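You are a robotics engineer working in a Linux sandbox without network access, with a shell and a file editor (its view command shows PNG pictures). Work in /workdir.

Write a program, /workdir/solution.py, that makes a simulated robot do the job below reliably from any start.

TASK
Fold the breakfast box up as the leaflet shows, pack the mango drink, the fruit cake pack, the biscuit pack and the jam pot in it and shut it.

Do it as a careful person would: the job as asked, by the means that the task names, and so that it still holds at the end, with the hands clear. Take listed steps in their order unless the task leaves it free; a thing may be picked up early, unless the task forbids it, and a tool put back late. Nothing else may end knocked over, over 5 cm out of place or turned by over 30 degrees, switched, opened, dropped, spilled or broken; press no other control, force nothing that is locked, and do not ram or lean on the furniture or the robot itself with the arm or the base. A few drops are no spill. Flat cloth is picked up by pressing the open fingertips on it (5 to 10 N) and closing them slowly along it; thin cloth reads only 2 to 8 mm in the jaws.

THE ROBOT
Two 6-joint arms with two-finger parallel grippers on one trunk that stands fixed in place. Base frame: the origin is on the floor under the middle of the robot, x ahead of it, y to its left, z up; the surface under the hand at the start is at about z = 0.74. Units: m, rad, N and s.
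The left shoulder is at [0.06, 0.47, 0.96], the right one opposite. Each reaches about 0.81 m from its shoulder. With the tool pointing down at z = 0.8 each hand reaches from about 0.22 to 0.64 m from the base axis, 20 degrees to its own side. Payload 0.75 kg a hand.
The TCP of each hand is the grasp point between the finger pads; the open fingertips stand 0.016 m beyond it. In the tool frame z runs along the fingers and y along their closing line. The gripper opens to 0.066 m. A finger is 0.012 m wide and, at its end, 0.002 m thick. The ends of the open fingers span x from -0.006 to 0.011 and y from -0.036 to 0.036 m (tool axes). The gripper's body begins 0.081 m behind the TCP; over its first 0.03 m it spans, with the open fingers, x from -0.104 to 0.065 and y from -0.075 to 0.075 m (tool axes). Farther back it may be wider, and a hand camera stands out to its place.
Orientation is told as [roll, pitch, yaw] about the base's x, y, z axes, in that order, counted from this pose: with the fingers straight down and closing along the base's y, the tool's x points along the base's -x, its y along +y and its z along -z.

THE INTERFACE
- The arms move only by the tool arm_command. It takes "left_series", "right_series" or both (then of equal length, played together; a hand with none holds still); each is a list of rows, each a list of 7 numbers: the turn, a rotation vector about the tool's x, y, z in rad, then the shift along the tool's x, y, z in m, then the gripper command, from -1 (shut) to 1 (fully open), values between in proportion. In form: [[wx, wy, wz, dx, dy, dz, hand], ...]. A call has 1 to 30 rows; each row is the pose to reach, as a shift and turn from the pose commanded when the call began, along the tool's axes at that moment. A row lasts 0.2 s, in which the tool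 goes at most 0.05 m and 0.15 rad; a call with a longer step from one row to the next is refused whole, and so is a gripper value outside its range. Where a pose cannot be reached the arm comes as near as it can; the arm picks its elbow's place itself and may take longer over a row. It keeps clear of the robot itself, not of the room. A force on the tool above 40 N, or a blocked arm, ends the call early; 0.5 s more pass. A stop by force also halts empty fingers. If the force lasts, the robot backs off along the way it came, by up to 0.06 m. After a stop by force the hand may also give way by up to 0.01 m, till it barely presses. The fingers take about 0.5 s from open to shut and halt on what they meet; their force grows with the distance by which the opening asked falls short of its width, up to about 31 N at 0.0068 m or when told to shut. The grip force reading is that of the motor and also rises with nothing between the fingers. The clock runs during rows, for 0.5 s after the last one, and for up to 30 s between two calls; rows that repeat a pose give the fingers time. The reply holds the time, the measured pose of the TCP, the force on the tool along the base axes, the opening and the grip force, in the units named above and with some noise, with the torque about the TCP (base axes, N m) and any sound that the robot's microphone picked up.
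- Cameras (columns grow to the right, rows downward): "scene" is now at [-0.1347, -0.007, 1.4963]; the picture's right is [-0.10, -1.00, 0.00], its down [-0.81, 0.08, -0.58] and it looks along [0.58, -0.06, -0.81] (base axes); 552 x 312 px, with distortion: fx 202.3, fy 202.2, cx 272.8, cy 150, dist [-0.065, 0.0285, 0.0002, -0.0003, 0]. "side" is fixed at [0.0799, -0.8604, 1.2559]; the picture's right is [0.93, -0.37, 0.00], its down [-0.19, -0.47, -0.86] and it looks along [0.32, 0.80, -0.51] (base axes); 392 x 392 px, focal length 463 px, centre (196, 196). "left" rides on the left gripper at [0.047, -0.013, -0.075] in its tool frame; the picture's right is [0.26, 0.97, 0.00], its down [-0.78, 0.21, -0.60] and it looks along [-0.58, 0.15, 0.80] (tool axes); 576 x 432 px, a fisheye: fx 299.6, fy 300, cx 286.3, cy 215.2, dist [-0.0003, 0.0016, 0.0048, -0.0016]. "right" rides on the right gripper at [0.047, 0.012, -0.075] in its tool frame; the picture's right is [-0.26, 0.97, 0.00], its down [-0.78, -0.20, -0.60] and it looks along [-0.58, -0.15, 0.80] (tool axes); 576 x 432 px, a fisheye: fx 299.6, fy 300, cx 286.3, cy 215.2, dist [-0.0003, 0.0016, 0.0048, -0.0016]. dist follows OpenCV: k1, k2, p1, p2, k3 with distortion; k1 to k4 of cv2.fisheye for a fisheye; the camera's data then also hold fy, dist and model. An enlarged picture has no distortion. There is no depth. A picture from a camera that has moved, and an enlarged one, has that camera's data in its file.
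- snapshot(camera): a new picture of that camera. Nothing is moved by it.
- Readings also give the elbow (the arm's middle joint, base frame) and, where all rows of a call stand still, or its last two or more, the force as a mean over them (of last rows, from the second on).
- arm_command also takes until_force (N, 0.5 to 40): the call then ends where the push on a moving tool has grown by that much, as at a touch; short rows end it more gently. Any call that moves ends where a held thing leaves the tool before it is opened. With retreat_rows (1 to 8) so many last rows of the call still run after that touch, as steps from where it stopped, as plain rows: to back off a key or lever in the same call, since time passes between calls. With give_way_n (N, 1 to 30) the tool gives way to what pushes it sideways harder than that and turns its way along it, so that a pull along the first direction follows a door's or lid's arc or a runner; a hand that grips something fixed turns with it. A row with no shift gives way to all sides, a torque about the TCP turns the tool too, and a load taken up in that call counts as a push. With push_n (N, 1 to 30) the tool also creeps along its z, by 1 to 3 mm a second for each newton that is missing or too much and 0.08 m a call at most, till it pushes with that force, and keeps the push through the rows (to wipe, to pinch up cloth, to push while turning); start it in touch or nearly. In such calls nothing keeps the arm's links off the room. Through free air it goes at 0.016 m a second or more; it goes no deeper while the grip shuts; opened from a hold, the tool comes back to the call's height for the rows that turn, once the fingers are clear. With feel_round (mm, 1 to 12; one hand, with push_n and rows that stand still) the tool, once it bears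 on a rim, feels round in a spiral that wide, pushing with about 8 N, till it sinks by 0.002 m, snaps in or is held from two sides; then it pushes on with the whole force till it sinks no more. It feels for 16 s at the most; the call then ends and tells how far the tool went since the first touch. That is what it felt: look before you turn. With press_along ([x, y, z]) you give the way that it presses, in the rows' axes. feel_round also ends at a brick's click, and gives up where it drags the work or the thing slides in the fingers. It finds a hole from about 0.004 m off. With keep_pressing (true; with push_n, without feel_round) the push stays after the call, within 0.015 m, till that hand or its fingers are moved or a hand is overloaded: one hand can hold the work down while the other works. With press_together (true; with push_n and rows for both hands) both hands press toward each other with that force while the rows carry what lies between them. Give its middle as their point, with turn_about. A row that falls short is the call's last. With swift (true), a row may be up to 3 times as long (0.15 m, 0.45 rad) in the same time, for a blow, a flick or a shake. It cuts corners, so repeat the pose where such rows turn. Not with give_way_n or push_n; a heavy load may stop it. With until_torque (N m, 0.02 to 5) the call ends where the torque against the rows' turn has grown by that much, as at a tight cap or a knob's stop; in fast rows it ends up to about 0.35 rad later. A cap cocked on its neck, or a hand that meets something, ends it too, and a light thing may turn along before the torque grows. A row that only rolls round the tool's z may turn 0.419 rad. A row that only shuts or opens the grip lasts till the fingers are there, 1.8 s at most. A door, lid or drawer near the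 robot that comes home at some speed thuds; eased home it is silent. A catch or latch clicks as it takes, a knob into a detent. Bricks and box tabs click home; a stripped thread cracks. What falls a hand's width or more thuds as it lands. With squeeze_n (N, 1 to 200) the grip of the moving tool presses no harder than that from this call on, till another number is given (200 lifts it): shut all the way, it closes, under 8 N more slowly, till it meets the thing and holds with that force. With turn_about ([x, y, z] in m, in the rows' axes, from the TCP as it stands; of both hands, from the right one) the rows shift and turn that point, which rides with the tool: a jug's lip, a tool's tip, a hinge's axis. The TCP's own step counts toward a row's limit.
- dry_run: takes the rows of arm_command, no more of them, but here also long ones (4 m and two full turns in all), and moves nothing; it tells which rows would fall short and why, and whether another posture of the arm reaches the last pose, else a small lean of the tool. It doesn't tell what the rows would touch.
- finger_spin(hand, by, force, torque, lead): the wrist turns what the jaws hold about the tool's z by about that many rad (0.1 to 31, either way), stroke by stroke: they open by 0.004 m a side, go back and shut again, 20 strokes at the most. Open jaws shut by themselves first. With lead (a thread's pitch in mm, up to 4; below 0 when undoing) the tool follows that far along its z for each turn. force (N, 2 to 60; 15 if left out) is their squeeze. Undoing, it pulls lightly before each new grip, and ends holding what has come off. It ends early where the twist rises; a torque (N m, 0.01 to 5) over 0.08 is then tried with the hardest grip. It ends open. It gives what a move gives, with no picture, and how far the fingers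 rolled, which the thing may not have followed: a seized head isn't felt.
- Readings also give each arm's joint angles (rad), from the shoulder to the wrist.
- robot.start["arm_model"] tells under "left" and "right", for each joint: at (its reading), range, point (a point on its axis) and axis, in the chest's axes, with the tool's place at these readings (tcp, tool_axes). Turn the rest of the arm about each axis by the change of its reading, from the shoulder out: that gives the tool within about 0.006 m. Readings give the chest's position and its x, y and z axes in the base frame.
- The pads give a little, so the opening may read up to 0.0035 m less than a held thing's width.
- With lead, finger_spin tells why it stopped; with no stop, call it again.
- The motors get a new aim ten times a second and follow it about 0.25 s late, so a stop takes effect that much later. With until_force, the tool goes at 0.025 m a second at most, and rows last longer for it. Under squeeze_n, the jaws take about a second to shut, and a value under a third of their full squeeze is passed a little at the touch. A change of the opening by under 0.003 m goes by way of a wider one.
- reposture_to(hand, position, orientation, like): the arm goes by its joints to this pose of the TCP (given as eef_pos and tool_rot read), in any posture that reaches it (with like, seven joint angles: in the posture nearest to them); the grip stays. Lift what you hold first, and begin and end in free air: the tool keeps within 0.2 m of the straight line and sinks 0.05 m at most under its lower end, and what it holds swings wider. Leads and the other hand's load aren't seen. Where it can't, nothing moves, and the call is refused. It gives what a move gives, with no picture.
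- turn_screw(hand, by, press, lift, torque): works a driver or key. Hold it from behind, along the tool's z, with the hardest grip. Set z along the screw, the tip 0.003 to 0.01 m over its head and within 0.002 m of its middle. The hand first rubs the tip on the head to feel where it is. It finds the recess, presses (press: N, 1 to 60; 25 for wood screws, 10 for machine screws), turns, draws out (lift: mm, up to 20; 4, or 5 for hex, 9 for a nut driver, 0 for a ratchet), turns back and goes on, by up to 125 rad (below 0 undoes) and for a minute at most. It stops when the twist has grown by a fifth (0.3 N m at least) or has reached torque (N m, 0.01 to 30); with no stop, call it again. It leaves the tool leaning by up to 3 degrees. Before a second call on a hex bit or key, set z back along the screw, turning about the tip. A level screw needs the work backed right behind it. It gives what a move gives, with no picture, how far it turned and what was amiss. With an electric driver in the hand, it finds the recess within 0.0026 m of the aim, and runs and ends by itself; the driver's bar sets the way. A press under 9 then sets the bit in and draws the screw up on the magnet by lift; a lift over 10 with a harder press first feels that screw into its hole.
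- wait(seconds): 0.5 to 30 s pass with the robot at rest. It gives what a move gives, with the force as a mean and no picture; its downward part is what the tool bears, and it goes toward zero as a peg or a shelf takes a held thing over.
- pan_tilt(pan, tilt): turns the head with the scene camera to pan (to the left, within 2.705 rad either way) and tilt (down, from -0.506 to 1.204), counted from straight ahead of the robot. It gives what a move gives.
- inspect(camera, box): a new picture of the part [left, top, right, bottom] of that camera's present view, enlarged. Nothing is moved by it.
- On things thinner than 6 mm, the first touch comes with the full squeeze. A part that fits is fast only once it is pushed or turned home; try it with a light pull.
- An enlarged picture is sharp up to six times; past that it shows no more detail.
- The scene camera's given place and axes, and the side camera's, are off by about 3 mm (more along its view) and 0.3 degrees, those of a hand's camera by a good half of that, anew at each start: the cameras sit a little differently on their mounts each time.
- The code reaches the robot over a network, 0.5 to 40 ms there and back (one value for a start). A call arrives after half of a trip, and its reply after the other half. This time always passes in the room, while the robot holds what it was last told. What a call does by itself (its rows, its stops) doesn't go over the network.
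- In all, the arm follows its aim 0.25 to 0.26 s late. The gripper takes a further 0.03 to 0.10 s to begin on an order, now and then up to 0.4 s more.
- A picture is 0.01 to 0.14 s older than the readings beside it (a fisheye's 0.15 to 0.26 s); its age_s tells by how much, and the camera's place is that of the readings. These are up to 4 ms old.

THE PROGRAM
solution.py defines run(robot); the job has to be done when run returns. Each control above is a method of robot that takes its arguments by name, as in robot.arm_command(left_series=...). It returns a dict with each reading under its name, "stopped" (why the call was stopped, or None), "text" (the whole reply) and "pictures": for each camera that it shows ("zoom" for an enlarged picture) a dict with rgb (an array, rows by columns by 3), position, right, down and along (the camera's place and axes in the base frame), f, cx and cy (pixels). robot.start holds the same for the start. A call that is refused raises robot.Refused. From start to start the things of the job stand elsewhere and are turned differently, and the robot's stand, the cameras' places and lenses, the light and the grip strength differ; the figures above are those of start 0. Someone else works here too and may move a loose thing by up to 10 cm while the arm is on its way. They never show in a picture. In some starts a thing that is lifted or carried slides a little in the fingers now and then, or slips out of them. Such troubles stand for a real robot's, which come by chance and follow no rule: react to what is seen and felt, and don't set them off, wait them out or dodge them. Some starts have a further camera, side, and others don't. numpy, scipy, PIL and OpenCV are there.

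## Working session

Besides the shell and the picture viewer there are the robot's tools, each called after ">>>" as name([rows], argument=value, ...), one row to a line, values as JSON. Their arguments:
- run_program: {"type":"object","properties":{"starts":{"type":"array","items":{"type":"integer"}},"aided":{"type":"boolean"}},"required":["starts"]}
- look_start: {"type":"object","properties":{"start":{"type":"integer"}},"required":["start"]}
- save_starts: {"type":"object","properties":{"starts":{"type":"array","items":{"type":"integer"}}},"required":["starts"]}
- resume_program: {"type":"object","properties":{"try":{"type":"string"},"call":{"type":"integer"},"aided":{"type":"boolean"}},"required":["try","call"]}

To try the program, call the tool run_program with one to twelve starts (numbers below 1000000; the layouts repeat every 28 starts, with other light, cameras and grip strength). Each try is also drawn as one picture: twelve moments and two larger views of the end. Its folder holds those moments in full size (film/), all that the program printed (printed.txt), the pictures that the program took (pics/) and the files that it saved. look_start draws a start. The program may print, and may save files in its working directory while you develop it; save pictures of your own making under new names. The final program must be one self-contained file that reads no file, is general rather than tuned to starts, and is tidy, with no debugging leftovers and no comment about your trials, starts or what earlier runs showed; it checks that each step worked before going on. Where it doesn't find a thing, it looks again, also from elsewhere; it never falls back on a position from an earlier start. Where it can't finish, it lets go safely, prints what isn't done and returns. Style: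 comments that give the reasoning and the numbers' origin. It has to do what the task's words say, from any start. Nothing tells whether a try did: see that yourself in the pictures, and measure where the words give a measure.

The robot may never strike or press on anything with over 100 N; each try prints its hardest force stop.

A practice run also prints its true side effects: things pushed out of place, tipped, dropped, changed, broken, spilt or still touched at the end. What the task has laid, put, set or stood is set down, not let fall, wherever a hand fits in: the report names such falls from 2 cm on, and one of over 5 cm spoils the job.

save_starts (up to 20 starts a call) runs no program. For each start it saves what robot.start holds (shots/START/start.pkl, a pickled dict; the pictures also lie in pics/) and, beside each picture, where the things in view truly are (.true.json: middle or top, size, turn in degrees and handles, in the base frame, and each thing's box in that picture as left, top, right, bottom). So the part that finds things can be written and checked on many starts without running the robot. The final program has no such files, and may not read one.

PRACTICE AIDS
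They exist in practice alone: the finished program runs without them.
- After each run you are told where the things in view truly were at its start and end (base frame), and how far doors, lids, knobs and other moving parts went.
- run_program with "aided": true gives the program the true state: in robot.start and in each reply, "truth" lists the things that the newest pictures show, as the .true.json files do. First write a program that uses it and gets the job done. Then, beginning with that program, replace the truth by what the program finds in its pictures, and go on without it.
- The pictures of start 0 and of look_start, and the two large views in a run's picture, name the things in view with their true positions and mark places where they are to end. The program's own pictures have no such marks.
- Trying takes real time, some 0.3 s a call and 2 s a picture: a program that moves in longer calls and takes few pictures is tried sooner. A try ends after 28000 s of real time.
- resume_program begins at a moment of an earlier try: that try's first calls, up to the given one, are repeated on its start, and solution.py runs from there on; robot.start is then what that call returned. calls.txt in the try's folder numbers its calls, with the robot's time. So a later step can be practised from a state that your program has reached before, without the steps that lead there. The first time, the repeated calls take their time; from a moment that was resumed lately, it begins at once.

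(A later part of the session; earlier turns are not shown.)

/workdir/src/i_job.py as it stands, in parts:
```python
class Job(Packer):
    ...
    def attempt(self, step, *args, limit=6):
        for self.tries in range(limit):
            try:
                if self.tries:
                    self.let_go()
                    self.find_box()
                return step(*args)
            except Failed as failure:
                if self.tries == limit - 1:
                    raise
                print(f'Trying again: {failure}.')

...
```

>>> run_program(starts=[56,57,58,59,61,62,65,71], aided=true)

```text
start 56: the program ran to its end; ended at 844 s after 486 calls; force stops 1, the hardest at 40 N; side effects: none; picture: runs/064_start56/film.png
truly, at the start (base frame, m): breakfast box middle [0.427, 0.033, 0.741], turned 153.0 degrees; mango drink middle [0.417, 0.458, 0.756], turned -59.0 degrees; breakfast box inside top [0.426, 0.031, 0.743], turned 153.0 degrees; fruit cake pack middle [0.487, 0.315, 0.756], turned 129.0 degrees; biscuit pack middle [0.303, -0.462, 0.753], turned 128.0 degrees; jam pot middle [0.486, -0.341, 0.757], turned 38.0 degrees; breakfast box lid middle [0.324, -0.172, 0.741], turned to 0.0 degrees (shut 90.0, open 0.0); breakfast box left lid wing middle [0.423, -0.225, 0.741], turned to 0.0 degrees (shut 90.0, open 0.0); breakfast box back wall middle [0.374, -0.072, 0.741], turned to -0.0 degrees (shut 90.0, open 0.0); breakfast box left back ear middle [0.484, -0.126, 0.741], turned to 0.0 degrees (shut 90.0, open 0.0); breakfast box lid flap middle [0.276, -0.268, 0.741], turned to 0.0 degrees (shut 90.0, open 0.0); breakfast box right side middle [0.318, 0.087, 0.741], turned to 0.0 degrees (shut 90.0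, open 0.0); breakfast box right front ear middle [0.371, 0.192, 0.741], turned to -0.0 degrees (shut 90.0, open 0.0); breakfast box right lid wing middle [0.223, -0.125, 0.741], turned to 0.0 degrees (shut 90.0, open 0.0); breakfast box right back ear middle [0.266, -0.017, 0.741], turned to 0.0 degrees (shut 90.0, open 0.0); breakfast box front wall middle [0.48, 0.138, 0.741], turned to -0.0 degrees (shut 90.0, open 0.0)
truly, at the end (base frame, m): breakfast box middle [0.417, 0.039, 0.741], turned -175.0 degrees; mango drink middle [0.454, 0.061, 0.759], turned -88.0 degrees; breakfast box inside top [0.417, 0.038, 0.743], turned -175.0 degrees; fruit cake pack middle [0.374, 0.062, 0.759], turned 94.0 degrees; biscuit pack middle [0.386, -0.012, 0.756], turned -174.0 degrees; jam pot middle [0.464, -0.007, 0.76], turned -12.0 degrees; breakfast box lid flap middle [0.438, -0.2, 0.913], turned to 57.5 degrees (shut 90.0, open 0.0); breakfast box right lid wing middle [0.341, -0.148, 0.84], turned to 89.5 degrees (shut 90.0, open 0.0); breakfast box lid middle [0.434, -0.154, 0.825], turned to 35.2 degrees (shut 90.0, open 0.0); breakfast box wall top middle [0.409, 0.128, 0.793], turned to 89.3 degrees (shut 90.0, open 0.0); breakfast box front wall middle [0.409, 0.131, 0.767], turned to 89.4 degrees (shut 90.0, open 0.0); breakfast box right front ear middle [0.342, 0.121, 0.767], turned to 89.6 degrees (shut 90.0, open 0.0); breakfast box inner wall middle [0.409, 0.124, 0.768], turned to 89.9 degrees (shut 90.0, open 0.0); breakfast box left lid wing middle [0.525, -0.132, 0.84], turned to 88.0 degrees (shut 90.0, open 0.0); breakfast box left front ear middle [0.476, 0.133, 0.767], turned to 89.6 degrees (shut 90.0, open 0.0); breakfast box back wall middle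 [0.427, -0.076, 0.749], turned to 16.9 degrees (shut 90.0, open 0.0)
truly, parts that move: breakfast box lid turns from 90 (shut) to 0 (open) degrees: 0 at the start, -2.7 to 79.1 on the way, 35.2 at the end; breakfast box left lid wing turns from 90 (shut) to 0 (open) degrees: 0 at the start, 0 to 151.2 on the way, 88 at the end; breakfast box back wall turns from 90 (shut) to 0 (open) degrees: -0 at the start, -2.2 to 40.1 on the way, 16.9 at the end; breakfast box left back ear turns from 90 (shut) to 0 (open) degrees: 0 at the start, -0.8 to 151.4 on the way, 104.6 at the end; breakfast box lid flap turns from 90 (shut) to 0 (open) degrees: 0 at the start, -26.2 to 108.1 on the way, 57.5 at the end; breakfast box right side turns from 90 (shut) to 0 (open) degrees: 0 at the start, 0 to 135.6 on the way, 89.5 at the end; breakfast box right front ear turns from 90 (shut) to 0 (open) degrees: -0 at the start, -2.4 to 152.1 on the way, 89.6 at the end; breakfast box right lid wing turns from 90 (shut) to 0 (open) degrees: 0 at the start, 0 to 154.3 on the way, 89.5 at the end

start 57: the program ran to its end; ended at 996 s after 580 calls; force stops 0; side effects: none; picture: runs/064_start57/film.png
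truly, at the start (base frame, m): breakfast box middle [0.453, 0.088, 0.741], turned 153.0 degrees; mango drink middle [0.408, 0.4, 0.756], turned 78.0 degrees; breakfast box inside top [0.452, 0.087, 0.743], turned 153.0 degrees; fruit cake pack middle [0.591, 0.446, 0.756], turned -105.0 degrees; biscuit pack middle [0.472, -0.266, 0.753], turned -144.0 degrees; jam pot middle [0.45, -0.419, 0.757], turned -70.0 degrees; breakfast box lid middle [0.348, -0.115, 0.741], turned to -0.0 degrees (shut 90.0, open 0.0); breakfast box left lid wing middle [0.446, -0.17, 0.741], turned to 0.0 degrees (shut 90.0, open 0.0); breakfast box back wall middle [0.399, -0.016, 0.741], turned to -0.0 degrees (shut 90.0, open 0.0); breakfast box left back ear middle [0.508, -0.072, 0.741], turned to 0.0 degrees (shut 90.0, open 0.0); breakfast box lid flap middle [0.298, -0.211, 0.741], turned to 0.0 degrees (shut 90.0, open 0.0); breakfast box right front ear middle [0.399, 0.249, 0.741], turned to -0.0 degrees (shut 90.0, open 0.0); breakfast box right lid wing middle [0.247, -0.067, 0.741], turned to 0.0 degrees (shut 90.0, open 0.0); breakfast box right back ear middle [0.291, 0.041, 0.741], turned to 0.0 degrees (shut 90.0, open 0.0); breakfast box right side middle [0.345, 0.144, 0.741], turned to 0.0 degrees (shut 90.0, open 0.0); breakfast box front wall middle [0.507, 0.192, 0.741], turned to -0.0 degrees (shut 90.0, open 0.0)
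truly, at the end (base frame, m): breakfast box middle [0.383, 0.009, 0.741], turned -178.0 degrees; mango drink middle [0.422, 0.027, 0.759], turned -87.0 degrees; breakfast box inside top [0.383, 0.007, 0.743], turned -178.0 degrees; fruit cake pack middle [0.343, 0.041, 0.768], turned 93.0 degrees; biscuit pack middle [0.35, -0.045, 0.756], turned 3.0 degrees; jam pot middle [0.425, -0.05, 0.76], turned 91.0 degrees; breakfast box lid flap middle [0.394, -0.314, 0.778], turned to 64.3 degrees (shut 90.0, open 0.0); breakfast box right lid wing middle [0.299, -0.225, 0.772], turned to 90.4 degrees (shut 90.0, open 0.0); breakfast box lid middle [0.391, -0.22, 0.752], turned to -1.5 degrees (shut 90.0, open 0.0); breakfast box left lid wing middle [0.483, -0.219, 0.772], turned to 89.1 degrees (shut 90.0, open 0.0); breakfast box wall top middle [0.38, 0.097, 0.792], turned to 93.4 degrees (shut 90.0, open 0.0); breakfast box front wall middle [0.379, 0.1, 0.767], turned to 89.5 degrees (shut 90.0, open 0.0); breakfast box back wall middle [0.387, -0.108, 0.744], turned to 5.4 degrees (shut 90.0, open 0.0); breakfast box inner wall middle [0.38, 0.093, 0.767], turned to 85.8 degrees (shut 90.0, open 0.0); breakfast box right front ear middle [0.312, 0.095, 0.767], turned to 89.6 degrees (shut 90.0, open 0.0); breakfast box right back ear middle [0.317, -0.089, 0.767], turned to 74.8 degrees (shut 90.0, open 0.0)
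truly, parts that move: breakfast box lid turns from 90 (shut) to 0 (open) degrees: -0 at the start, -2.8 to 12.6 on the way, -1.5 at the end; breakfast box left lid wing turns from 90 (shut) to 0 (open) degrees: 0 at the start, -0.1 to 152.4 on the way, 89.1 at the end; breakfast box back wall turns from 90 (shut) to 0 (open) degrees: -0 at the start, -2.2 to 25.5 on the way, 5.4 at the end; breakfast box left back ear turns from 90 (shut) to 0 (open) degrees: 0 at the start, -0.4 to 154.4 on the way, 85.1 at the end; breakfast box lid flap turns from 90 (shut) to 0 (open) degrees: 0 at the start, -22 to 108.4 on the way, 64.3 at the end; breakfast box right front ear turns from 90 (shut) to 0 (open) degrees: -0 at the start, -1.4 to 152.7 on the way, 89.6 at the end; breakfast box right lid wing turns from 90 (shut) to 0 (open) degrees: 0 at the start, 0 to 154.9 on the way, 90.4 at the end; breakfast box right back ear turns from 90 (shut) to 0 (open) degrees: 0 at the start, -1.4 to 158.3 on the way, 74.8 at the end

start 58: the program ran to its end; ended at 868 s after 497 calls; force stops 0; side effects: none; picture: runs/064_start58/film.png
truly, at the start (base frame, m): breakfast box middle [0.413, 0.019, 0.741], turned -1.0 degrees; mango drink middle [0.386, 0.488, 0.756], turned 24.0 degrees; breakfast box inside top [0.413, 0.021, 0.743], turned -1.0 degrees; fruit cake pack middle [0.501, 0.425, 0.756], turned 179.0 degrees; biscuit pack middle [0.343, -0.496, 0.753], turned -93.0 degrees; jam pot middle [0.547, -0.24, 0.757], turned 94.0 degrees; breakfast box wall top middle [0.411, -0.127, 0.741], turned to -0.0 degrees (shut 90.0, open 0.0); breakfast box inner wall middle [0.41, -0.155, 0.741], turned to -0.0 degrees (shut 90.0, open 0.0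); breakfast box front wall middle [0.411, -0.098, 0.741], turned to -0.0 degrees (shut 90.0, open 0.0); breakfast box lid middle [0.417, 0.249, 0.741], turned to 0.0 degrees (shut 90.0, open 0.0); breakfast box left lid wing middle [0.305, 0.254, 0.741], turned to 0.0 degrees (shut 90.0, open 0.0); breakfast box back wall middle [0.415, 0.137, 0.741], turned to -0.0 degrees (shut 90.0, open 0.0); breakfast box left back ear middle [0.293, 0.138, 0.741], turned to 0.0 degrees (shut 90.0, open 0.0); breakfast box left front ear middle [0.289, -0.096, 0.741], turned to -0.0 degrees (shut 90.0, open 0.0); breakfast box right front ear middle [0.533, -0.1, 0.741], turned to -0.0 degrees (shut 90.0, open 0.0); breakfast box lid flap middle [0.418, 0.356, 0.741], turned to 0.0 degrees (shut 90.0, open 0.0)
truly, at the end (base frame, m): breakfast box middle [0.385, -0.028, 0.741], turned -1.0 degrees; mango drink middle [0.426, 0.014, 0.759], turned 87.0 degrees; breakfast box inside top [0.385, -0.026, 0.743], turned -1.0 degrees; fruit cake pack middle [0.347, 0.012, 0.768], turned 89.0 degrees; biscuit pack middle [0.342, -0.06, 0.756], turned -1.0 degrees; jam pot middle [0.422, -0.065, 0.76], turned 98.0 degrees; breakfast box lid flap middle [0.391, 0.287, 0.811], turned to 64.5 degrees (shut 90.0, open 0.0); breakfast box lid middle [0.389, 0.198, 0.772], turned to -1.2 degrees (shut 90.0, open 0.0); breakfast box left lid wing middle [0.297, 0.198, 0.792], turned to 89.9 degrees (shut 90.0, open 0.0); breakfast box right lid wing middle [0.481, 0.195, 0.792], turned to 89.0 degrees (shut 90.0, open 0.0); breakfast box back wall middle [0.387, 0.088, 0.747], turned to 13.4 degrees (shut 90.0, open 0.0); breakfast box wall top middle [0.383, -0.117, 0.792], turned to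 93.3 degrees (shut 90.0, open 0.0); breakfast box front wall middle [0.383, -0.12, 0.767], turned to 89.5 degrees (shut 90.0, open 0.0); breakfast box inner wall middle [0.383, -0.113, 0.767], turned to 85.9 degrees (shut 90.0, open 0.0); breakfast box right front ear middle [0.45, -0.118, 0.767], turned to 89.6 degrees (shut 90.0, open 0.0); breakfast box left back ear middle [0.318, 0.062, 0.767], turned to 88.7 degrees (shut 90.0, open 0.0)
truly, parts that move: breakfast box wall top turns from 90 (shut) to 0 (open) degrees: -0 at the start, -0.1 to 96.6 on the way, 93.3 at the end; breakfast box inner wall turns from 90 (shut) to 0 (open) degrees: -0 at the start, -1 to 110.8 on the way, 85.9 at the end; breakfast box front wall turns from 90 (shut) to 0 (open) degrees: -0 at the start, -0.1 to 90.5 on the way, 89.5 at the end; breakfast box lid turns from 90 (shut) to 0 (open) degrees: 0 at the start, -3.6 to 12.5 on the way, -1.2 at the end; breakfast box left lid wing turns from 90 (shut) to 0 (open) degrees: 0 at the start, 0 to 153.7 on the way, 89.9 at the end; breakfast box back wall turns from 90 (shut) to 0 (open) degrees: -0 at the start, -2.2 to 25.2 on the way, 13.4 at the end; breakfast box left back ear turns from 90 (shut) to 0 (open) degrees: 0 at the start, -0.3 to 155.9 on the way, 88.7 at the end; breakfast box left front ear turns from 90 (shut) to 0 (open) degrees: -0 at the start, -0.3 to 152.7 on the way, 89.6 at the end

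start 59: the program ran to its end; ended at 879 s after 504 calls; force stops 0; side effects: hk box is still touched; hk box right back ear is still touched; hk biscuits is still touched; hk biscuits was dropped, not set down; biscuit pack was let fall 7 cm into its place; picture: runs/064_start59/film.png
truly, at the start (base frame, m): breakfast box middle [0.427, -0.035, 0.741], turned 146.0 degrees; mango drink middle [0.316, 0.313, 0.756], turned 167.0 degrees; breakfast box inside top [0.426, -0.037, 0.743], turned 146.0 degrees; fruit cake pack middle [0.431, 0.338, 0.756], turned -141.0 degrees; biscuit pack middle [0.243, -0.44, 0.753], turned -114.0 degrees; jam pot middle [0.476, -0.41, 0.757], turned 16.0 degrees; breakfast box left lid wing middle [0.39, -0.291, 0.741], turned to 0.0 degrees (shut 90.0, open 0.0); breakfast box left back ear middle [0.463, -0.2, 0.741], turned to 0.0 degrees (shut 90.0, open 0.0); breakfast box right front ear middle [0.391, 0.13, 0.741], turned to -0.0 degrees (shut 90.0, open 0.0); breakfast box right side middle [0.326, 0.033, 0.741], turned to 0.0 degrees (shut 90.0, open 0.0); breakfast box lid middle [0.299, -0.226, 0.741], turned to 0.0 degrees (shut 90.0, open 0.0); breakfast box back wall middle [0.362, -0.133, 0.741], turned to -0.0 degrees (shut 90.0, open 0.0); breakfast box lid flap middle [0.239, -0.315, 0.741], turned to 0.0 degrees (shut 90.0, open 0.0); breakfast box front wall middle [0.492, 0.062, 0.741], turned to -0.0 degrees (shut 90.0, open 0.0); leaflet middle [0.701, -0.181, 0.873], turned -97.0 degrees; breakfast box wall top middle [0.509, 0.086, 0.741], turned to -0.0 degrees (shut 90.0, open 0.0)
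truly, at the end (base frame, m): breakfast box middle [0.386, 0.019, 0.741], turned -179.0 degrees; mango drink middle [0.394, 0.461, 0.756], turned 180.0 degrees; breakfast box inside top [0.386, 0.017, 0.743], turned -179.0 degrees; fruit cake pack middle [0.505, 0.371, 0.756], turned 0.0 degrees; biscuit pack middle [0.339, -0.089, 0.766], turned 178.0 degrees; jam pot middle [0.461, -0.044, 0.76], turned 118.0 degrees; breakfast box right back ear middle [0.32, -0.073, 0.767], turned to 85.8 degrees (shut 90.0, open 0.0); breakfast box back wall middle [0.389, -0.098, 0.742], turned to 1.1 degrees (shut 90.0, open 0.0); breakfast box left back ear middle [0.456, -0.07, 0.767], turned to 84.8 degrees (shut 90.0, open 0.0); breakfast box right side middle [0.289, 0.017, 0.767], turned to 89.9 degrees (shut 90.0, open 0.0); breakfast box lid middle [0.392, -0.21, 0.742], turned to -1.3 degrees (shut 90.0, open 0.0); breakfast box right lid wing middle [0.3, -0.216, 0.762], turned to 89.9 degrees (shut 90.0, open 0.0); breakfast box left side middle [0.482, 0.022, 0.767], turned to 90.5 degrees (shut 90.0, open 0.0); breakfast box left lid wing middle [0.484, -0.211, 0.762], turned to 88.8 degrees (shut 90.0, open 0.0); breakfast box inner wall middle [0.384, 0.104, 0.767], turned to 85.0 degrees (shut 90.0, open 0.0); breakfast box right front ear middle [0.316, 0.106, 0.767], turned to 89.6 degrees (shut 90.0, open 0.0)
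truly, parts that move: breakfast box left lid wing turns from 90 (shut) to 0 (open) degrees: 0 at the start, -0.1 to 152 on the way, 88.8 at the end; breakfast box left back ear turns from 90 (shut) to 0 (open) degrees: 0 at the start, -0.5 to 152.9 on the way, 84.8 at the end; breakfast box right front ear turns from 90 (shut) to 0 (open) degrees: -0 at the start, -0.2 to 149.8 on the way, 89.6 at the end; breakfast box right side turns from 90 (shut) to 0 (open) degrees: 0 at the start, 0 to 133.5 on the way, 89.9 at the end; breakfast box lid turns from 90 (shut) to 0 (open) degrees: 0 at the start, -2.7 to 12.2 on the way, -1.3 at the end; breakfast box back wall turns from 90 (shut) to 0 (open) degrees: -0 at the start, -2.2 to 23.9 on the way, 1.1 at the end; breakfast box lid flap turns from 90 (shut) to 0 (open) degrees: 0 at the start, -29.2 to 109 on the way, 58 at the end; breakfast box front wall turns from 90 (shut) to 0 (open) degrees: -0 at the start, -0.1 to 90.5 on the way, 89.5 at the end

start 61: the program ran to its end; ended at 641 s after 360 calls; force stops 0; side effects: none; picture: runs/064_start61/film.png
truly, at the start (base frame, m): breakfast box middle [0.427, 0.185, 0.741], turned 177.0 degrees; mango drink middle [0.332, 0.451, 0.756], turned -160.0 degrees; breakfast box inside top [0.427, 0.183, 0.743], turned 177.0 degrees; fruit cake pack middle [0.493, 0.504, 0.756], turned 40.0 degrees; biscuit pack middle [0.44, -0.276, 0.753], turned 117.0 degrees; jam pot middle [0.572, -0.261, 0.757], turned -82.0 degrees; breakfast box front wall middle [0.432, 0.302, 0.741], turned to -0.0 degrees (shut 90.0, open 0.0); breakfast box right front ear middle [0.31, 0.308, 0.741], turned to -0.0 degrees (shut 90.0, open 0.0);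 breakfast box wall top middle [0.434, 0.331, 0.741], turned to -0.0 degrees (shut 90.0, open 0.0); breakfast box inner wall middle [0.435, 0.359, 0.741], turned to -0.0 degrees (shut 90.0, open 0.0); breakfast box right side middle [0.305, 0.191, 0.741], turned to 0.0 degrees (shut 90.0, open 0.0); breakfast box left front ear middle [0.554, 0.296, 0.741], turned to -0.0 degrees (shut 90.0, open 0.0); breakfast box left side middle [0.549, 0.179, 0.741], turned to 0.0 degrees (shut 90.0, open 0.0); breakfast box right lid wing middle [0.303, -0.042, 0.741], turned to 0.0 degrees (shut 90.0, open 0.0); breakfast box back wall middle [0.421, 0.067, 0.741], turned to -0.0 degrees (shut 90.0, open 0.0); breakfast box right back ear middle [0.299, 0.074, 0.741], turned to 0.0 degrees (shut 90.0, open 0.0)
truly, at the end (base frame, m): breakfast box middle [0.328, -0.094, 0.743], turned -99.0 degrees; mango drink middle [0.332, 0.451, 0.756], turned -160.0 degrees; breakfast box inside top [0.329, -0.095, 0.744], turned -99.0 degrees; fruit cake pack middle [0.493, 0.504, 0.756], turned 40.0 degrees; biscuit pack middle [0.388, -0.439, 0.753], turned -1.0 degrees; jam pot middle [0.447, -0.052, 0.761], turned 108.0 degrees; breakfast box right side middle [0.313, -0.19, 0.768], turned to 89.2 degrees (shut 90.0, open 0.0); breakfast box right back ear middle [0.406, -0.176, 0.767], turned to 86.5 degrees (shut 90.0, open 0.0); breakfast box right lid wing middle [0.543, -0.222, 0.762], turned to 90.3 degrees (shut 90.0, open 0.0); breakfast box right front ear middle [0.23, -0.147, 0.77], turned to 89.6 degrees (shut 90.0, open 0.0); breakfast box back wall middle [0.443, -0.113, 0.742], turned to 1.1 degrees (shut 90.0, open 0.0); breakfast box wall top middle [0.241, -0.081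, 0.795], turned to 89.8 degrees (shut 90.0, open 0.0); leaflet middle [0.713, 0.231, 0.873], turned -94.0 degrees; breakfast box inner wall middle [0.244, -0.081, 0.77], turned to 89.4 degrees (shut 90.0, open 0.0); breakfast box front wall middle [0.237, -0.08, 0.77], turned to 89.4 degrees (shut 90.0, open 0.0); breakfast box lid middle [0.554, -0.13, 0.742], turned to -0.5 degrees (shut 90.0, open 0.0)
truly, parts that move: breakfast box front wall turns from 90 (shut) to 0 (open) degrees: -0 at the start, -0.1 to 90.4 on the way, 89.4 at the end; breakfast box right front ear turns from 90 (shut) to 0 (open) degrees: -0 at the start, -1.5 to 150.4 on the way, 89.6 at the end; breakfast box wall top turns from 90 (shut) to 0 (open) degrees: -0 at the start, -0.2 to 96.6 on the way, 89.8 at the end; breakfast box inner wall turns from 90 (shut) to 0 (open) degrees: -0 at the start, -0.1 to 111.6 on the way, 89.4 at the end; breakfast box right side turns from 90 (shut) to 0 (open) degrees: 0 at the start, 0 to 135.1 on the way, 89.2 at the end; breakfast box left front ear turns from 90 (shut) to 0 (open) degrees: -0 at the start, -0.4 to 146.9 on the way, 89.6 at the end; breakfast box left side turns from 90 (shut) to 0 (open) degrees: 0 at the start, 0 to 134.4 on the way, 89.2 at the end; breakfast box right lid wing turns from 90 (shut) to 0 (open) degrees: 0 at the start, 0 to 154.4 on the way, 90.3 at the end

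start 62: the program ran to its end; ended at 826 s after 465 calls; force stops 0; side effects: none; picture: runs/064_start62/film.png
truly, at the start (base frame, m): breakfast box middle [0.406, -0.122, 0.741], turned -11.0 degrees; mango drink middle [0.368, 0.458, 0.756], turned 133.0 degrees; breakfast box inside top [0.406, -0.121, 0.743], turned -11.0 degrees; fruit cake pack middle [0.505, 0.325, 0.756], turned -128.0 degrees; biscuit pack middle [0.3, -0.43, 0.753], turned -105.0 degrees; jam pot middle [0.389, -0.409, 0.757], turned -98.0 degrees; breakfast box left lid wing middle [0.342, 0.128, 0.741], turned to 0.0 degrees (shut 90.0, open 0.0); breakfast box left back ear middle [0.309, 0.016, 0.741], turned to 0.0 degrees (shut 90.0, open 0.0); breakfast box lid middle [0.451, 0.102, 0.741], turned to 0.0 degrees (shut 90.0, open 0.0); breakfast box back wall middle [0.429, -0.008, 0.741], turned to -0.0 degrees (shut 90.0, open 0.0); breakfast box wall top middle [0.377, -0.266, 0.741], turned to -0.0 degrees (shut 90.0, open 0.0); breakfast box front wall middle [0.383, -0.237, 0.741], turned to -0.0 degrees (shut 90.0, open 0.0); breakfast box inner wall middle [0.371, -0.294, 0.741], turned to -0.0 degrees (shut 90.0, open 0.0); breakfast box right front ear middle [0.502, -0.262, 0.741], turned to -0.0 degrees (shut 90.0, open 0.0); breakfast box lid flap middle [0.472, 0.208, 0.741], turned to 0.0 degrees (shut 90.0, open 0.0); breakfast box left side middle [0.286, -0.098, 0.741], turned to 0.0 degrees (shut 90.0, open 0.0)
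truly, at the end (base frame, m): breakfast box middle [0.392, -0.009, 0.741], turned 1.0 degrees; mango drink middle [0.432, 0.028, 0.759], turned 90.0 degrees; breakfast box inside top [0.392, -0.007, 0.743], turned 1.0 degrees; fruit cake pack middle [0.353, 0.024, 0.759], turned 91.0 degrees; biscuit pack middle [0.349, -0.049, 0.756], turned 0.0 degrees; jam pot middle [0.431, -0.056, 0.76], turned -53.0 degrees; breakfast box lid flap middle [0.388, 0.312, 0.785], turned to 65.8 degrees (shut 90.0, open 0.0); breakfast box lid middle [0.389, 0.22, 0.757], turned to -1.3 degrees (shut 90.0, open 0.0); breakfast box left lid wing middle [0.297, 0.22, 0.777], turned to 90.1 degrees (shut 90.0, open 0.0); breakfast box right lid wing middle [0.482, 0.222, 0.777], turned to 87.9 degrees (shut 90.0, open 0.0); breakfast box back wall middle [0.39, 0.108, 0.745], turned to 7.1 degrees (shut 90.0, open 0.0); breakfast box wall top middle [0.393, -0.097, 0.792], turned to 93.6 degrees (shut 90.0, open 0.0); breakfast box front wall middle [0.393, -0.101, 0.767], turned to 89.5 degrees (shut 90.0, open 0.0); breakfast box inner wall middle [0.393, -0.093, 0.767], turned to 85.6 degrees (shut 90.0, open 0.0); breakfast box left back ear middle [0.323, 0.079, 0.767], turned to 89.4 degrees (shut 90.0, open 0.0); breakfast box right front ear middle [0.46, -0.096, 0.767], turned to 89.6 degrees (shut 90.0, open 0.0)
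truly, parts that move: breakfast box left lid wing turns from 90 (shut) to 0 (open) degrees: 0 at the start, 0 to 154.4 on the way, 90.1 at the end; breakfast box left back ear turns from 90 (shut) to 0 (open) degrees: 0 at the start, -2.6 to 160.1 on the way, 89.4 at the end; breakfast box lid turns from 90 (shut) to 0 (open) degrees: 0 at the start, -2.8 to 12.7 on the way, -1.3 at the end; breakfast box back wall turns from 90 (shut) to 0 (open) degrees: -0 at the start, -2.2 to 26 on the way, 7.1 at the end; breakfast box wall top turns from 90 (shut) to 0 (open) degrees: -0 at the start, -1.6 to 96.8 on the way, 93.6 at the end; breakfast box front wall turns from 90 (shut) to 0 (open) degrees: -0 at the start, -0.1 to 90.5 on the way, 89.5 at the end; breakfast box inner wall turns from 90 (shut) to 0 (open) degrees: -0 at the start, -0.2 to 111 on the way, 85.6 at the end; breakfast box right front ear turns from 90 (shut) to 0 (open) degrees: -0 at the start, -0.6 to 149.3 on the way, 89.6 at the end

start 65: the program ran to its end; ended at 719 s after 458 calls; force stops 0; side effects: hk jam was dropped, not set down; jam pot was let fall 13 cm into its place; picture: runs/064_start65/film.png
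truly, at the start (base frame, m): breakfast box middle [0.361, 0.012, 0.741], turned 159.0 degrees; mango drink middle [0.326, 0.35, 0.756], turned -116.0 degrees; breakfast box inside top [0.36, 0.01, 0.743], turned 159.0 degrees; fruit cake pack middle [0.486, 0.461, 0.756], turned -2.0 degrees; biscuit pack middle [0.421, -0.432, 0.753], turned -95.0 degrees; jam pot middle [0.556, -0.32, 0.757], turned 13.0 degrees; breakfast box wall top middle [0.414, 0.148, 0.741], turned to -0.0 degrees (shut 90.0, open 0.0); breakfast box inner wall middle [0.424, 0.175, 0.741], turned to -0.0 degrees (shut 90.0, open 0.0); breakfast box front wall middle [0.403, 0.121, 0.741], turned to -0.0 degrees (shut 90.0, open 0.0); breakfast box left back ear middle [0.432, -0.141, 0.741], turned to 0.0 degrees (shut 90.0, open 0.0); breakfast box right front ear middle [0.289, 0.165, 0.741], turned to -0.0 degrees (shut 90.0, open 0.0); breakfast box left lid wing middle [0.381, -0.246, 0.741], turned to 0.0 degrees (shut 90.0, open 0.0); breakfast box back wall middle [0.319, -0.098, 0.741], turned to -0.0 degrees (shut 90.0, open 0.0); breakfast box lid middle [0.278, -0.202, 0.741], turned to 0.0 degrees (shut 90.0, open 0.0); breakfast box left front ear middle [0.517, 0.077, 0.741], turned to -0.0 degrees (shut 90.0, open 0.0); breakfast box right side middle [0.247, 0.056, 0.741], turned to 0.0 degrees (shut 90.0, open 0.0)
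truly, at the end (base frame, m): breakfast box middle [0.397, 0.017, 0.778], turned -180.0 degrees; mango drink middle [0.326, 0.35, 0.756], turned -116.0 degrees; breakfast box inside top [0.397, 0.015, 0.779], turned -180.0 degrees; fruit cake pack middle [0.486, 0.461, 0.756], turned -2.0 degrees; biscuit pack middle [0.421, -0.432, 0.753], turned -95.0 degrees; jam pot middle [0.454, -0.206, 0.764], turned 65.0 degrees; breakfast box wall top middle [0.396, 0.078, 0.86], turned to 93.7 degrees (shut 90.0, open 0.0); breakfast box left front ear middle [0.464, 0.088, 0.836], turned to 89.6 degrees (shut 90.0, open 0.0); breakfast box front wall middle [0.396, 0.091, 0.838], turned to 89.5 degrees (shut 90.0, open 0.0); breakfast box inner wall middle [0.396, 0.085, 0.835], turned to 85.4 degrees (shut 90.0, open 0.0); breakfast box right front ear middle [0.329, 0.088, 0.837], turned to 89.6 degrees (shut 90.0, open 0.0); breakfast box left lid wing middle [0.49, -0.208, 0.761], turned to 87.1 degrees (shut 90.0, open 0.0); breakfast box left back ear middle [0.465, -0.074, 0.766], turned to 89.6 degrees (shut 90.0, open 0.0); breakfast box left side middle [0.493, 0.007, 0.801], turned to 90.2 degrees (shut 90.0, open 0.0); breakfast box lid middle [0.397, -0.205, 0.742], turned to -0.0 degrees (shut 90.0, open 0.0); breakfast box back wall middle [0.397, -0.093, 0.741], turned to 23.5 degrees (shut 90.0, open 0.0)
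truly, parts that move: breakfast box wall top turns from 90 (shut) to 0 (open) degrees: -0 at the start, -0.6 to 97 on the way, 93.7 at the end; breakfast box inner wall turns from 90 (shut) to 0 (open) degrees: -0 at the start, -1.4 to 115.3 on the way, 85.4 at the end; breakfast box front wall turns from 90 (shut) to 0 (open) degrees: -0 at the start, -0 to 90.7 on the way, 89.5 at the end; breakfast box left back ear turns from 90 (shut) to 0 (open) degrees: 0 at the start, -1 to 155.5 on the way, 89.6 at the end; breakfast box right front ear turns from 90 (shut) to 0 (open) degrees: -0 at the start, -0 to 153 on the way, 89.6 at the end; breakfast box left lid wing turns from 90 (shut) to 0 (open) degrees: 0 at the start, -0.1 to 153.1 on the way, 87.1 at the end; breakfast box back wall turns from 90 (shut) to 0 (open) degrees: -0 at the start, -2.2 to 24.1 on the way, 23.5 at the end; breakfast box lid turns from 90 (shut) to 0 (open) degrees: 0 at the start, -2.9 to 11.8 on the way, -0 at the end

start 71: the program ran to its end; ended at 774 s after 439 calls; force stops 0; side effects: hk box front is still touched; picture: runs/064_start71/film.png
truly, at the start (base frame, m): breakfast box middle [0.315, 0.034, 0.741], turned -159.0 degrees; mango drink middle [0.241, 0.41, 0.756], turned 175.0 degrees; breakfast box inside top [0.315, 0.032, 0.743], turned -159.0 degrees; fruit cake pack middle [0.473, 0.421, 0.756], turned -8.0 degrees; biscuit pack middle [0.294, -0.471, 0.753], turned 100.0 degrees; jam pot middle [0.318, -0.35, 0.757], turned -151.0 degrees; breakfast box left front ear middle [0.387, 0.187, 0.741], turned to -0.0 degrees (shut 90.0, open 0.0); breakfast box front wall middle [0.273, 0.144, 0.741], turned to -0.0 degrees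 (shut 90.0, open 0.0); breakfast box wall top middle [0.263, 0.171, 0.741], turned to -0.0 degrees (shut 90.0, open 0.0); breakfast box inner wall middle [0.252, 0.197, 0.741], turned to -0.0 degrees (shut 90.0, open 0.0); breakfast box left side middle [0.429, 0.077, 0.741], turned to 0.0 degrees (shut 90.0, open 0.0); breakfast box back wall middle [0.356, -0.076, 0.741], turned to -0.0 degrees (shut 90.0, open 0.0); breakfast box lid middle [0.396, -0.18, 0.741], turned to 0.0 degrees (shut 90.0, open 0.0); breakfast box right back ear middle [0.242, -0.119, 0.741], turned to 0.0 degrees (shut 90.0, open 0.0); breakfast box right lid wing middle [0.293, -0.223, 0.741], turned to 0.0 degrees (shut 90.0, open 0.0); breakfast box right front ear middle [0.159, 0.1, 0.741], turned to -0.0 degrees (shut 90.0, open 0.0)
truly, at the end (base frame, m): breakfast box middle [0.28, 0.334, 0.741], turned -175.0 degrees; mango drink middle [0.235, 0.447, 0.756], turned -175.0 degrees; breakfast box inside top [0.28, 0.333, 0.743], turned -175.0 degrees; fruit cake pack middle [0.473, 0.421, 0.756], turned -8.0 degrees; biscuit pack middle [0.347, -0.036, 0.753], turned -3.0 degrees; jam pot middle [0.323, 0.276, 0.76], turned -89.0 degrees; breakfast box lid flap middle [0.309, 0.012, 0.78], turned to 58.8 degrees (shut 90.0, open 0.0); breakfast box left lid wing middle [0.392, 0.113, 0.774], turned to 89.1 degrees (shut 90.0, open 0.0); breakfast box lid middle [0.3, 0.107, 0.754], turned to -1.6 degrees (shut 90.0, open 0.0); breakfast box wall top middle [0.272, 0.423, 0.792], turned to 94.5 degrees (shut 90.0, open 0.0); breakfast box left front ear middle [0.339, 0.429, 0.767], turned to 89.6 degrees (shut 90.0, open 0.0); breakfast box front wall middle [0.272, 0.426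, 0.767], turned to 89.5 degrees (shut 90.0, open 0.0); breakfast box inner wall middle [0.272, 0.419, 0.767], turned to 84.7 degrees (shut 90.0, open 0.0); breakfast box right lid wing middle [0.209, 0.097, 0.774], turned to 89.8 degrees (shut 90.0, open 0.0); breakfast box left side middle [0.376, 0.343, 0.767], turned to 89.7 degrees (shut 90.0, open 0.0); breakfast box left back ear middle [0.356, 0.249, 0.767], turned to 83.0 degrees (shut 90.0, open 0.0)
truly, parts that move: breakfast box left front ear turns from 90 (shut) to 0 (open) degrees: -0 at the start, -1 to 148.8 on the way, 89.6 at the end; breakfast box front wall turns from 90 (shut) to 0 (open) degrees: -0 at the start, -0.1 to 90.5 on the way, 89.5 at the end; breakfast box wall top turns from 90 (shut) to 0 (open) degrees: -0 at the start, -0.8 to 97.5 on the way, 94.5 at the end; breakfast box inner wall turns from 90 (shut) to 0 (open) degrees: -0 at the start, -0.4 to 111.2 on the way, 84.7 at the end; breakfast box left side turns from 90 (shut) to 0 (open) degrees: 0 at the start, 0 to 134.7 on the way, 89.7 at the end; breakfast box back wall turns from 90 (shut) to 0 (open) degrees: -0 at the start, -2.2 to 25.5 on the way, 1.7 at the end; breakfast box lid turns from 90 (shut) to 0 (open) degrees: 0 at the start, -3.3 to 12.3 on the way, -1.6 at the end; breakfast box right back ear turns from 90 (shut) to 0 (open) degrees: 0 at the start, -2.9 to 157.2 on the way, 88.5 at the end
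```

```bash
cd /workdir && for d in runs/064*; do echo == $d; grep -E "Trying|!!|Error|DROP|LIES|MARK (raise|take_stock19|stow|shut)" $d/dev.txt | grep -v "!!.*click" | grep -v injected | sed -E 's/ front=.* back=/ back=/; s/ flap=.*//; s/Trying again/T/' | cut -c1-150 | uniq -c | sed -E 's/^ +1 //'; done
```

```text
== runs/064_start56
   !! 214 row 4 (left hand): the held thing left the tool 
MARK raise_lid14 243 415.4 back=28? sideR=89.2 sideL=89.2 earBR=87.2? earBL=87.9 earFR=89.6 earFL=89.6 err[ 3.2 -1.4 -0.2]
MARK take_stock19 289 513.2 back=24.6 lid=-1.2
DROP jam pot at [-56. 175. 154.]
LIES [-56. 197.  20.] tilt 0 back=20.8 lid=-0.0
MARK stow20 328 575.9 back=18.4 lid=-1.2
DROP biscuit pack at [ 51. 171. 123.]
LIES [ 52. 193.  17.] tilt 0 back=7.9 lid=-1.4
MARK stow21 369 647.8 back=8.1 lid=-2.0?
DROP mango drink at [-38. -90.  96.]
LIES [ -36. -136.   16.] tilt 0 back=8.1? lid=-2.0?
MARK stow22 409 712.2 back=8.2 lid=-2.0?
DROP fruit cake pack at [ -26. -152.   95.]
LIES [ -32. -172.   16.] tilt 0 back=9? lid=-2.0?
MARK stow23 448 777.0 back=8.2 lid=-2.0?
   !! 454 row 9 (right hand): the force on the tool passed its limit at 40 N (the readings are from after the stop) 
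T: stopped in row 9 (right hand): the force on the tool passed its limit at 40 N (the readings are from after the stop).
T: the left hand cannot reach [0.466 0.133 0.857] [ 0.6493  1.075   0.457   0.1119  1.9107 -0.383 ].
T: the left hand cannot reach [0.467 0.132 0.857] [ 0.6489  1.0909  0.4255  0.1145  1.9255 -0.3775].
T: the left hand cannot reach [0.467 0.132 0.857] [ 0.6487  1.0931  0.4212  0.1148  1.9276 -0.3769].
T: the left hand cannot reach [0.466 0.133 0.857] [ 0.6492  1.0821  0.443   0.1132  1.9173 -0.3803].
experiment:1607 work:1490 attempt:1469 shut_lid:1163 travel:630 move:182 Error Failed('the left hand cannot reach [0.466 0.133 0.857] [ 0.649   1.0814
== runs/064_start57
   !! 204 row 3 (left hand): the held thing left the tool 
MARK raise_lid14 233 401.3 back=28? sideR=89.3 sideL=89.3 earBR=89.3? earBL=89.2 earFR=89.6 earFL=89.6 err[ 5.3 -3.4  0.2]
MARK take_stock19 279 499.5 back=25.5
DROP jam pot at [-45. 105.  94.]
LIES [-38. 116.  20.] tilt 0 back=21.6 lid=-0.0
T: the box is not where it was.
MARK stow20 366 652.4 back=1.4 lid=-1.0?
DROP biscuit pack at [ -5. 135.  85.]
LIES [-10. 167.  16.] tilt 0 back=0.2 lid=-0.2
MARK stow21 408 730.7 front=89.5 top=93.6 inner=85.6
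DROP mango drink at [ -34. -278.   41.]
LIES [ -26. -307.   16.] tilt 0 back=1? lid=-0.7
   !! 443 row 11 (left hand): the held thing left the tool 
T: stopped in row 11 (left hand): the held thing left the tool.
MARK stow22 468 826.6 front=89.5 top=93.6 inner=85.6
DROP fruit cake pack at [ 25. -43.  95.]
LIES [ 55. -42.  28.] tilt 90 back=0.5 lid=-0.7?
MARK stow23 536 927.5 front=89.5 top=93.6 inner=85.6
T: the box is not where it was.
T: the left hand cannot reach [0.455 0.036 0.821] [0.6769 1.2834 0.2022 0.4356 1.7911 0.0103].
T: the left hand cannot reach [0.452 0.049 0.825] [ 0.6672  1.1293  0.4939  0.4128  1.6631 -0.0377].
T: the left hand cannot reach [0.455 0.036 0.821] [0.6766 1.2834 0.2022 0.4356 1.7907 0.0108].
T: the left hand cannot reach [0.455 0.036 0.821] [0.677  1.2834 0.2022 0.4355 1.7911 0.0102].
experiment:1607 work:1490 attempt:1469 shut_lid:1163 travel:630 move:182 Error Failed('the left hand cannot reach [0.454 0.036 0.821] [0.6768 1.2834 0
== runs/064_start58
   !! 38 row 12 (right hand): the held thing left the tool 
T: stopped in row 12 (right hand): the held thing left the tool.
T: the near side still lies flat.
   !! 235 row 3 (right hand): the held thing left the tool 
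   !! 237 row 8 (right hand): the held thing left the tool 
MARK raise_lid14 264 448.9 back=29? sideR=91.3 sideL=89.7 earBR=88.1? earBL=89.3 earFR=89.6 earFL=89.6 err[ 8.5 -1.9  0.1]
MARK take_stock19 310 546.0 back=25.2
DROP jam pot at [ -93. -176.   43.]
LIES [ -85. -179.   17.] tilt 0 back=25? lid=-0.9?
MARK stow20 352 612.9 back=25.2
DROP biscuit pack at [  41. -161.   34.]
LIES [  52. -187.   13.] tilt 0 back=25? lid=-0.9?
MARK stow21 394 689.0 back=24.3
DROP mango drink at [-25. 299. 171.]
LIES [ -8. 395.  16.] tilt 0 back=6.2 lid=-3.5
MARK stow22 433 751.6 back=6.3 lid=-3.5?
DROP fruit cake pack at [-80. 303.  94.]
LIES [-107.  360.   25.] tilt 90 back=5.5 lid=-3.6
MARK stow23 473 824.9 back=5.5 lid=-3.6?
MARK shut_lid24 496 867.9 back=13.4 lid=-1.2
MARK shut 497 867.9 back=13.4 lid=-1.2
== runs/064_start59
T: the near side still lies flat.
MARK raise_lid14 273 463.4 back=28? sideR=89.7 sideL=91.3 earBR=87.3? earBL=88.7 earFR=89.6 earFL=89.6 err[9.  0.1 0.5]
MARK take_stock19 319 561.4 back=23.9 lid=-1.1
DROP jam pot at [-58. 173. 151.]
LIES [-49. 201.  21.] tilt 0 back=19.7 lid=-0.1
MARK stow20 360 628.1 back=17.7 lid=-1.5
DROP biscuit pack at [44. 73. 86.]
LIES [ 57. 112.  31.] tilt 76 back=14.1 lid=-1.4
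T: the box is not where it was.
      2 T: the biscuit pack is not rightly in the fingers.
T: the box is not where it was.
experiment:1607 work:1490 attempt:1469 stow:1415 convey:1368 take:1343 Error Failed('the biscuit pack is not rightly in the fingers')
== runs/064_start61
   !! 219 row 4 (left hand): the held thing left the tool 
   !! 220 row 5 (left hand): the held thing left the tool 
MARK raise_lid14 249 436.4 back=28? sideR=89.3 sideL=89.3 earBR=86.5? earBL=89.2 earFR=89.6 earFL=89.6 err[5.3 3.6 0.8]
MARK take_stock19 295 534.7 back=24.8 lid=-1.0
DROP jam pot at [-52. 104. 125.]
LIES [-51. 132.  20.] tilt 0 back=22.3 lid=-0.0?
T: the box is not where it was.
T: the left hand cannot reach [0.531 0.107 0.87 ] [ 0.6778  1.1664  0.1938 -0.0193  1.7667 -0.3277].
T: the left hand cannot reach [0.531 0.107 0.87 ] [ 0.6778  1.1664  0.1938 -0.0193  1.7667 -0.3278].
T: the left hand cannot reach [0.531 0.107 0.87 ] [ 0.6778  1.1664  0.1938 -0.0193  1.7667 -0.3277].
experiment:1607 work:1490 attempt:1469 stow:1409 grip_wall:1006 travel:630 move:182 Error Failed('the left hand cannot reach [0.531 0.096 0.87 ] [ 0.6
== runs/064_start62
   !! 201 row 4 (right hand): the held thing left the tool 
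   !! 202 row 5 (right hand): the held thing left the tool 
MARK raise_lid14 231 403.8 back=28? sideR=89.7 sideL=89.7 earBR=90.3 earBL=89.7? earFR=89.6 earFL=89.6 err[ 4.3 -1.6 -0.2]
MARK take_stock19 277 501.4 back=26.0
DROP jam pot at [ -27. -142.   98.]
LIES [  -7. -187.   17.] tilt 0 back=26? lid=-0.8?
MARK stow20 319 572.6 back=26.0
DROP biscuit pack at [ 42. -65.  89.]
LIES [  47. -178.   13.] tilt 180 back=26.0? lid=-0.8?
MARK stow21 361 650.1 back=24.7
DROP mango drink at [-19. 247. 174.]
LIES [ -8. 262.  20.] tilt 0 back=0.9 lid=-1.2
MARK stow22 402 719.3 front=89.5 top=94.1 inner=85.1
DROP fruit cake pack at [ -8. 144.  83.]
LIES [-14. 186.  19.] tilt 0 back=0.5 lid=-0.7
MARK stow23 441 783.1 front=89.5 top=94.1 inner=85.1
MARK shut_lid24 464 825.5 back=7.1 lid=-1.3
MARK shut 465 825.5 back=7.1 lid=-1.3
== runs/064_start65
   !! 205 row 5 (left hand): the held thing left the tool 
MARK raise_lid14 235 413.1 back=29? sideR=89.2 sideL=90.4 earBR=88.9? earBL=89.7 earFR=89.6 earFL=89.6 err[-4.5  0.9 -0.1]
MARK take_stock19 281 512.2 back=24.1 lid=-1.2
DROP jam pot at [-76. 175. 153.]
LIES [-61. 232.  24.] tilt 89 back=23.5 lid=-0.0
      4 T: the jam pot is nowhere to be seen.
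experiment:1607 work:1490 attempt:1469 stow:1414 survey:1279 Error Failed('the jam pot is nowhere to be seen')
== runs/064_start71
   !! 212 row 4 (left hand): the held thing left the tool 
   !! 214 row 3 (left hand): the held thing left the tool 
MARK raise_lid14 243 413.3 back=28? sideR=89.7 sideL=90.1 earBR=89.2 earBL=87.6? earFR=89.6 earFL=89.6 err[-1.7 -4.6  0.2]
MARK take_stock19 289 511.4 back=25.5 lid=-1.3
DROP jam pot at [-33. 181.  94.]
LIES [-30. 203.  21.] tilt 0 back=23.5 lid=-0.1
MARK stow20 330 582.4 back=22.7 lid=-1.2
DROP biscuit pack at [ 65. 297. 159.]
   !! 343  {'heard': 'thud'}
LIES [ 67. 334.  13.] tilt 0 back=22.8 lid=-1.2
   !! 363 row 4 (right hand): the force on the tool changed by as much as was asked 
T: stopped in row 4 (right hand): the force on the tool changed by as much as was asked.
   !! 381 row 5 (right hand): the force on the tool changed by as much as was asked 
T: stopped in row 5 (right hand): the force on the tool changed by as much as was asked.
      2 T: the biscuit pack is not rightly in the fingers.
experiment:1607 work:1490 attempt:1469 stow:1416 locate:716 Error Failed('the box is not where it was')
```

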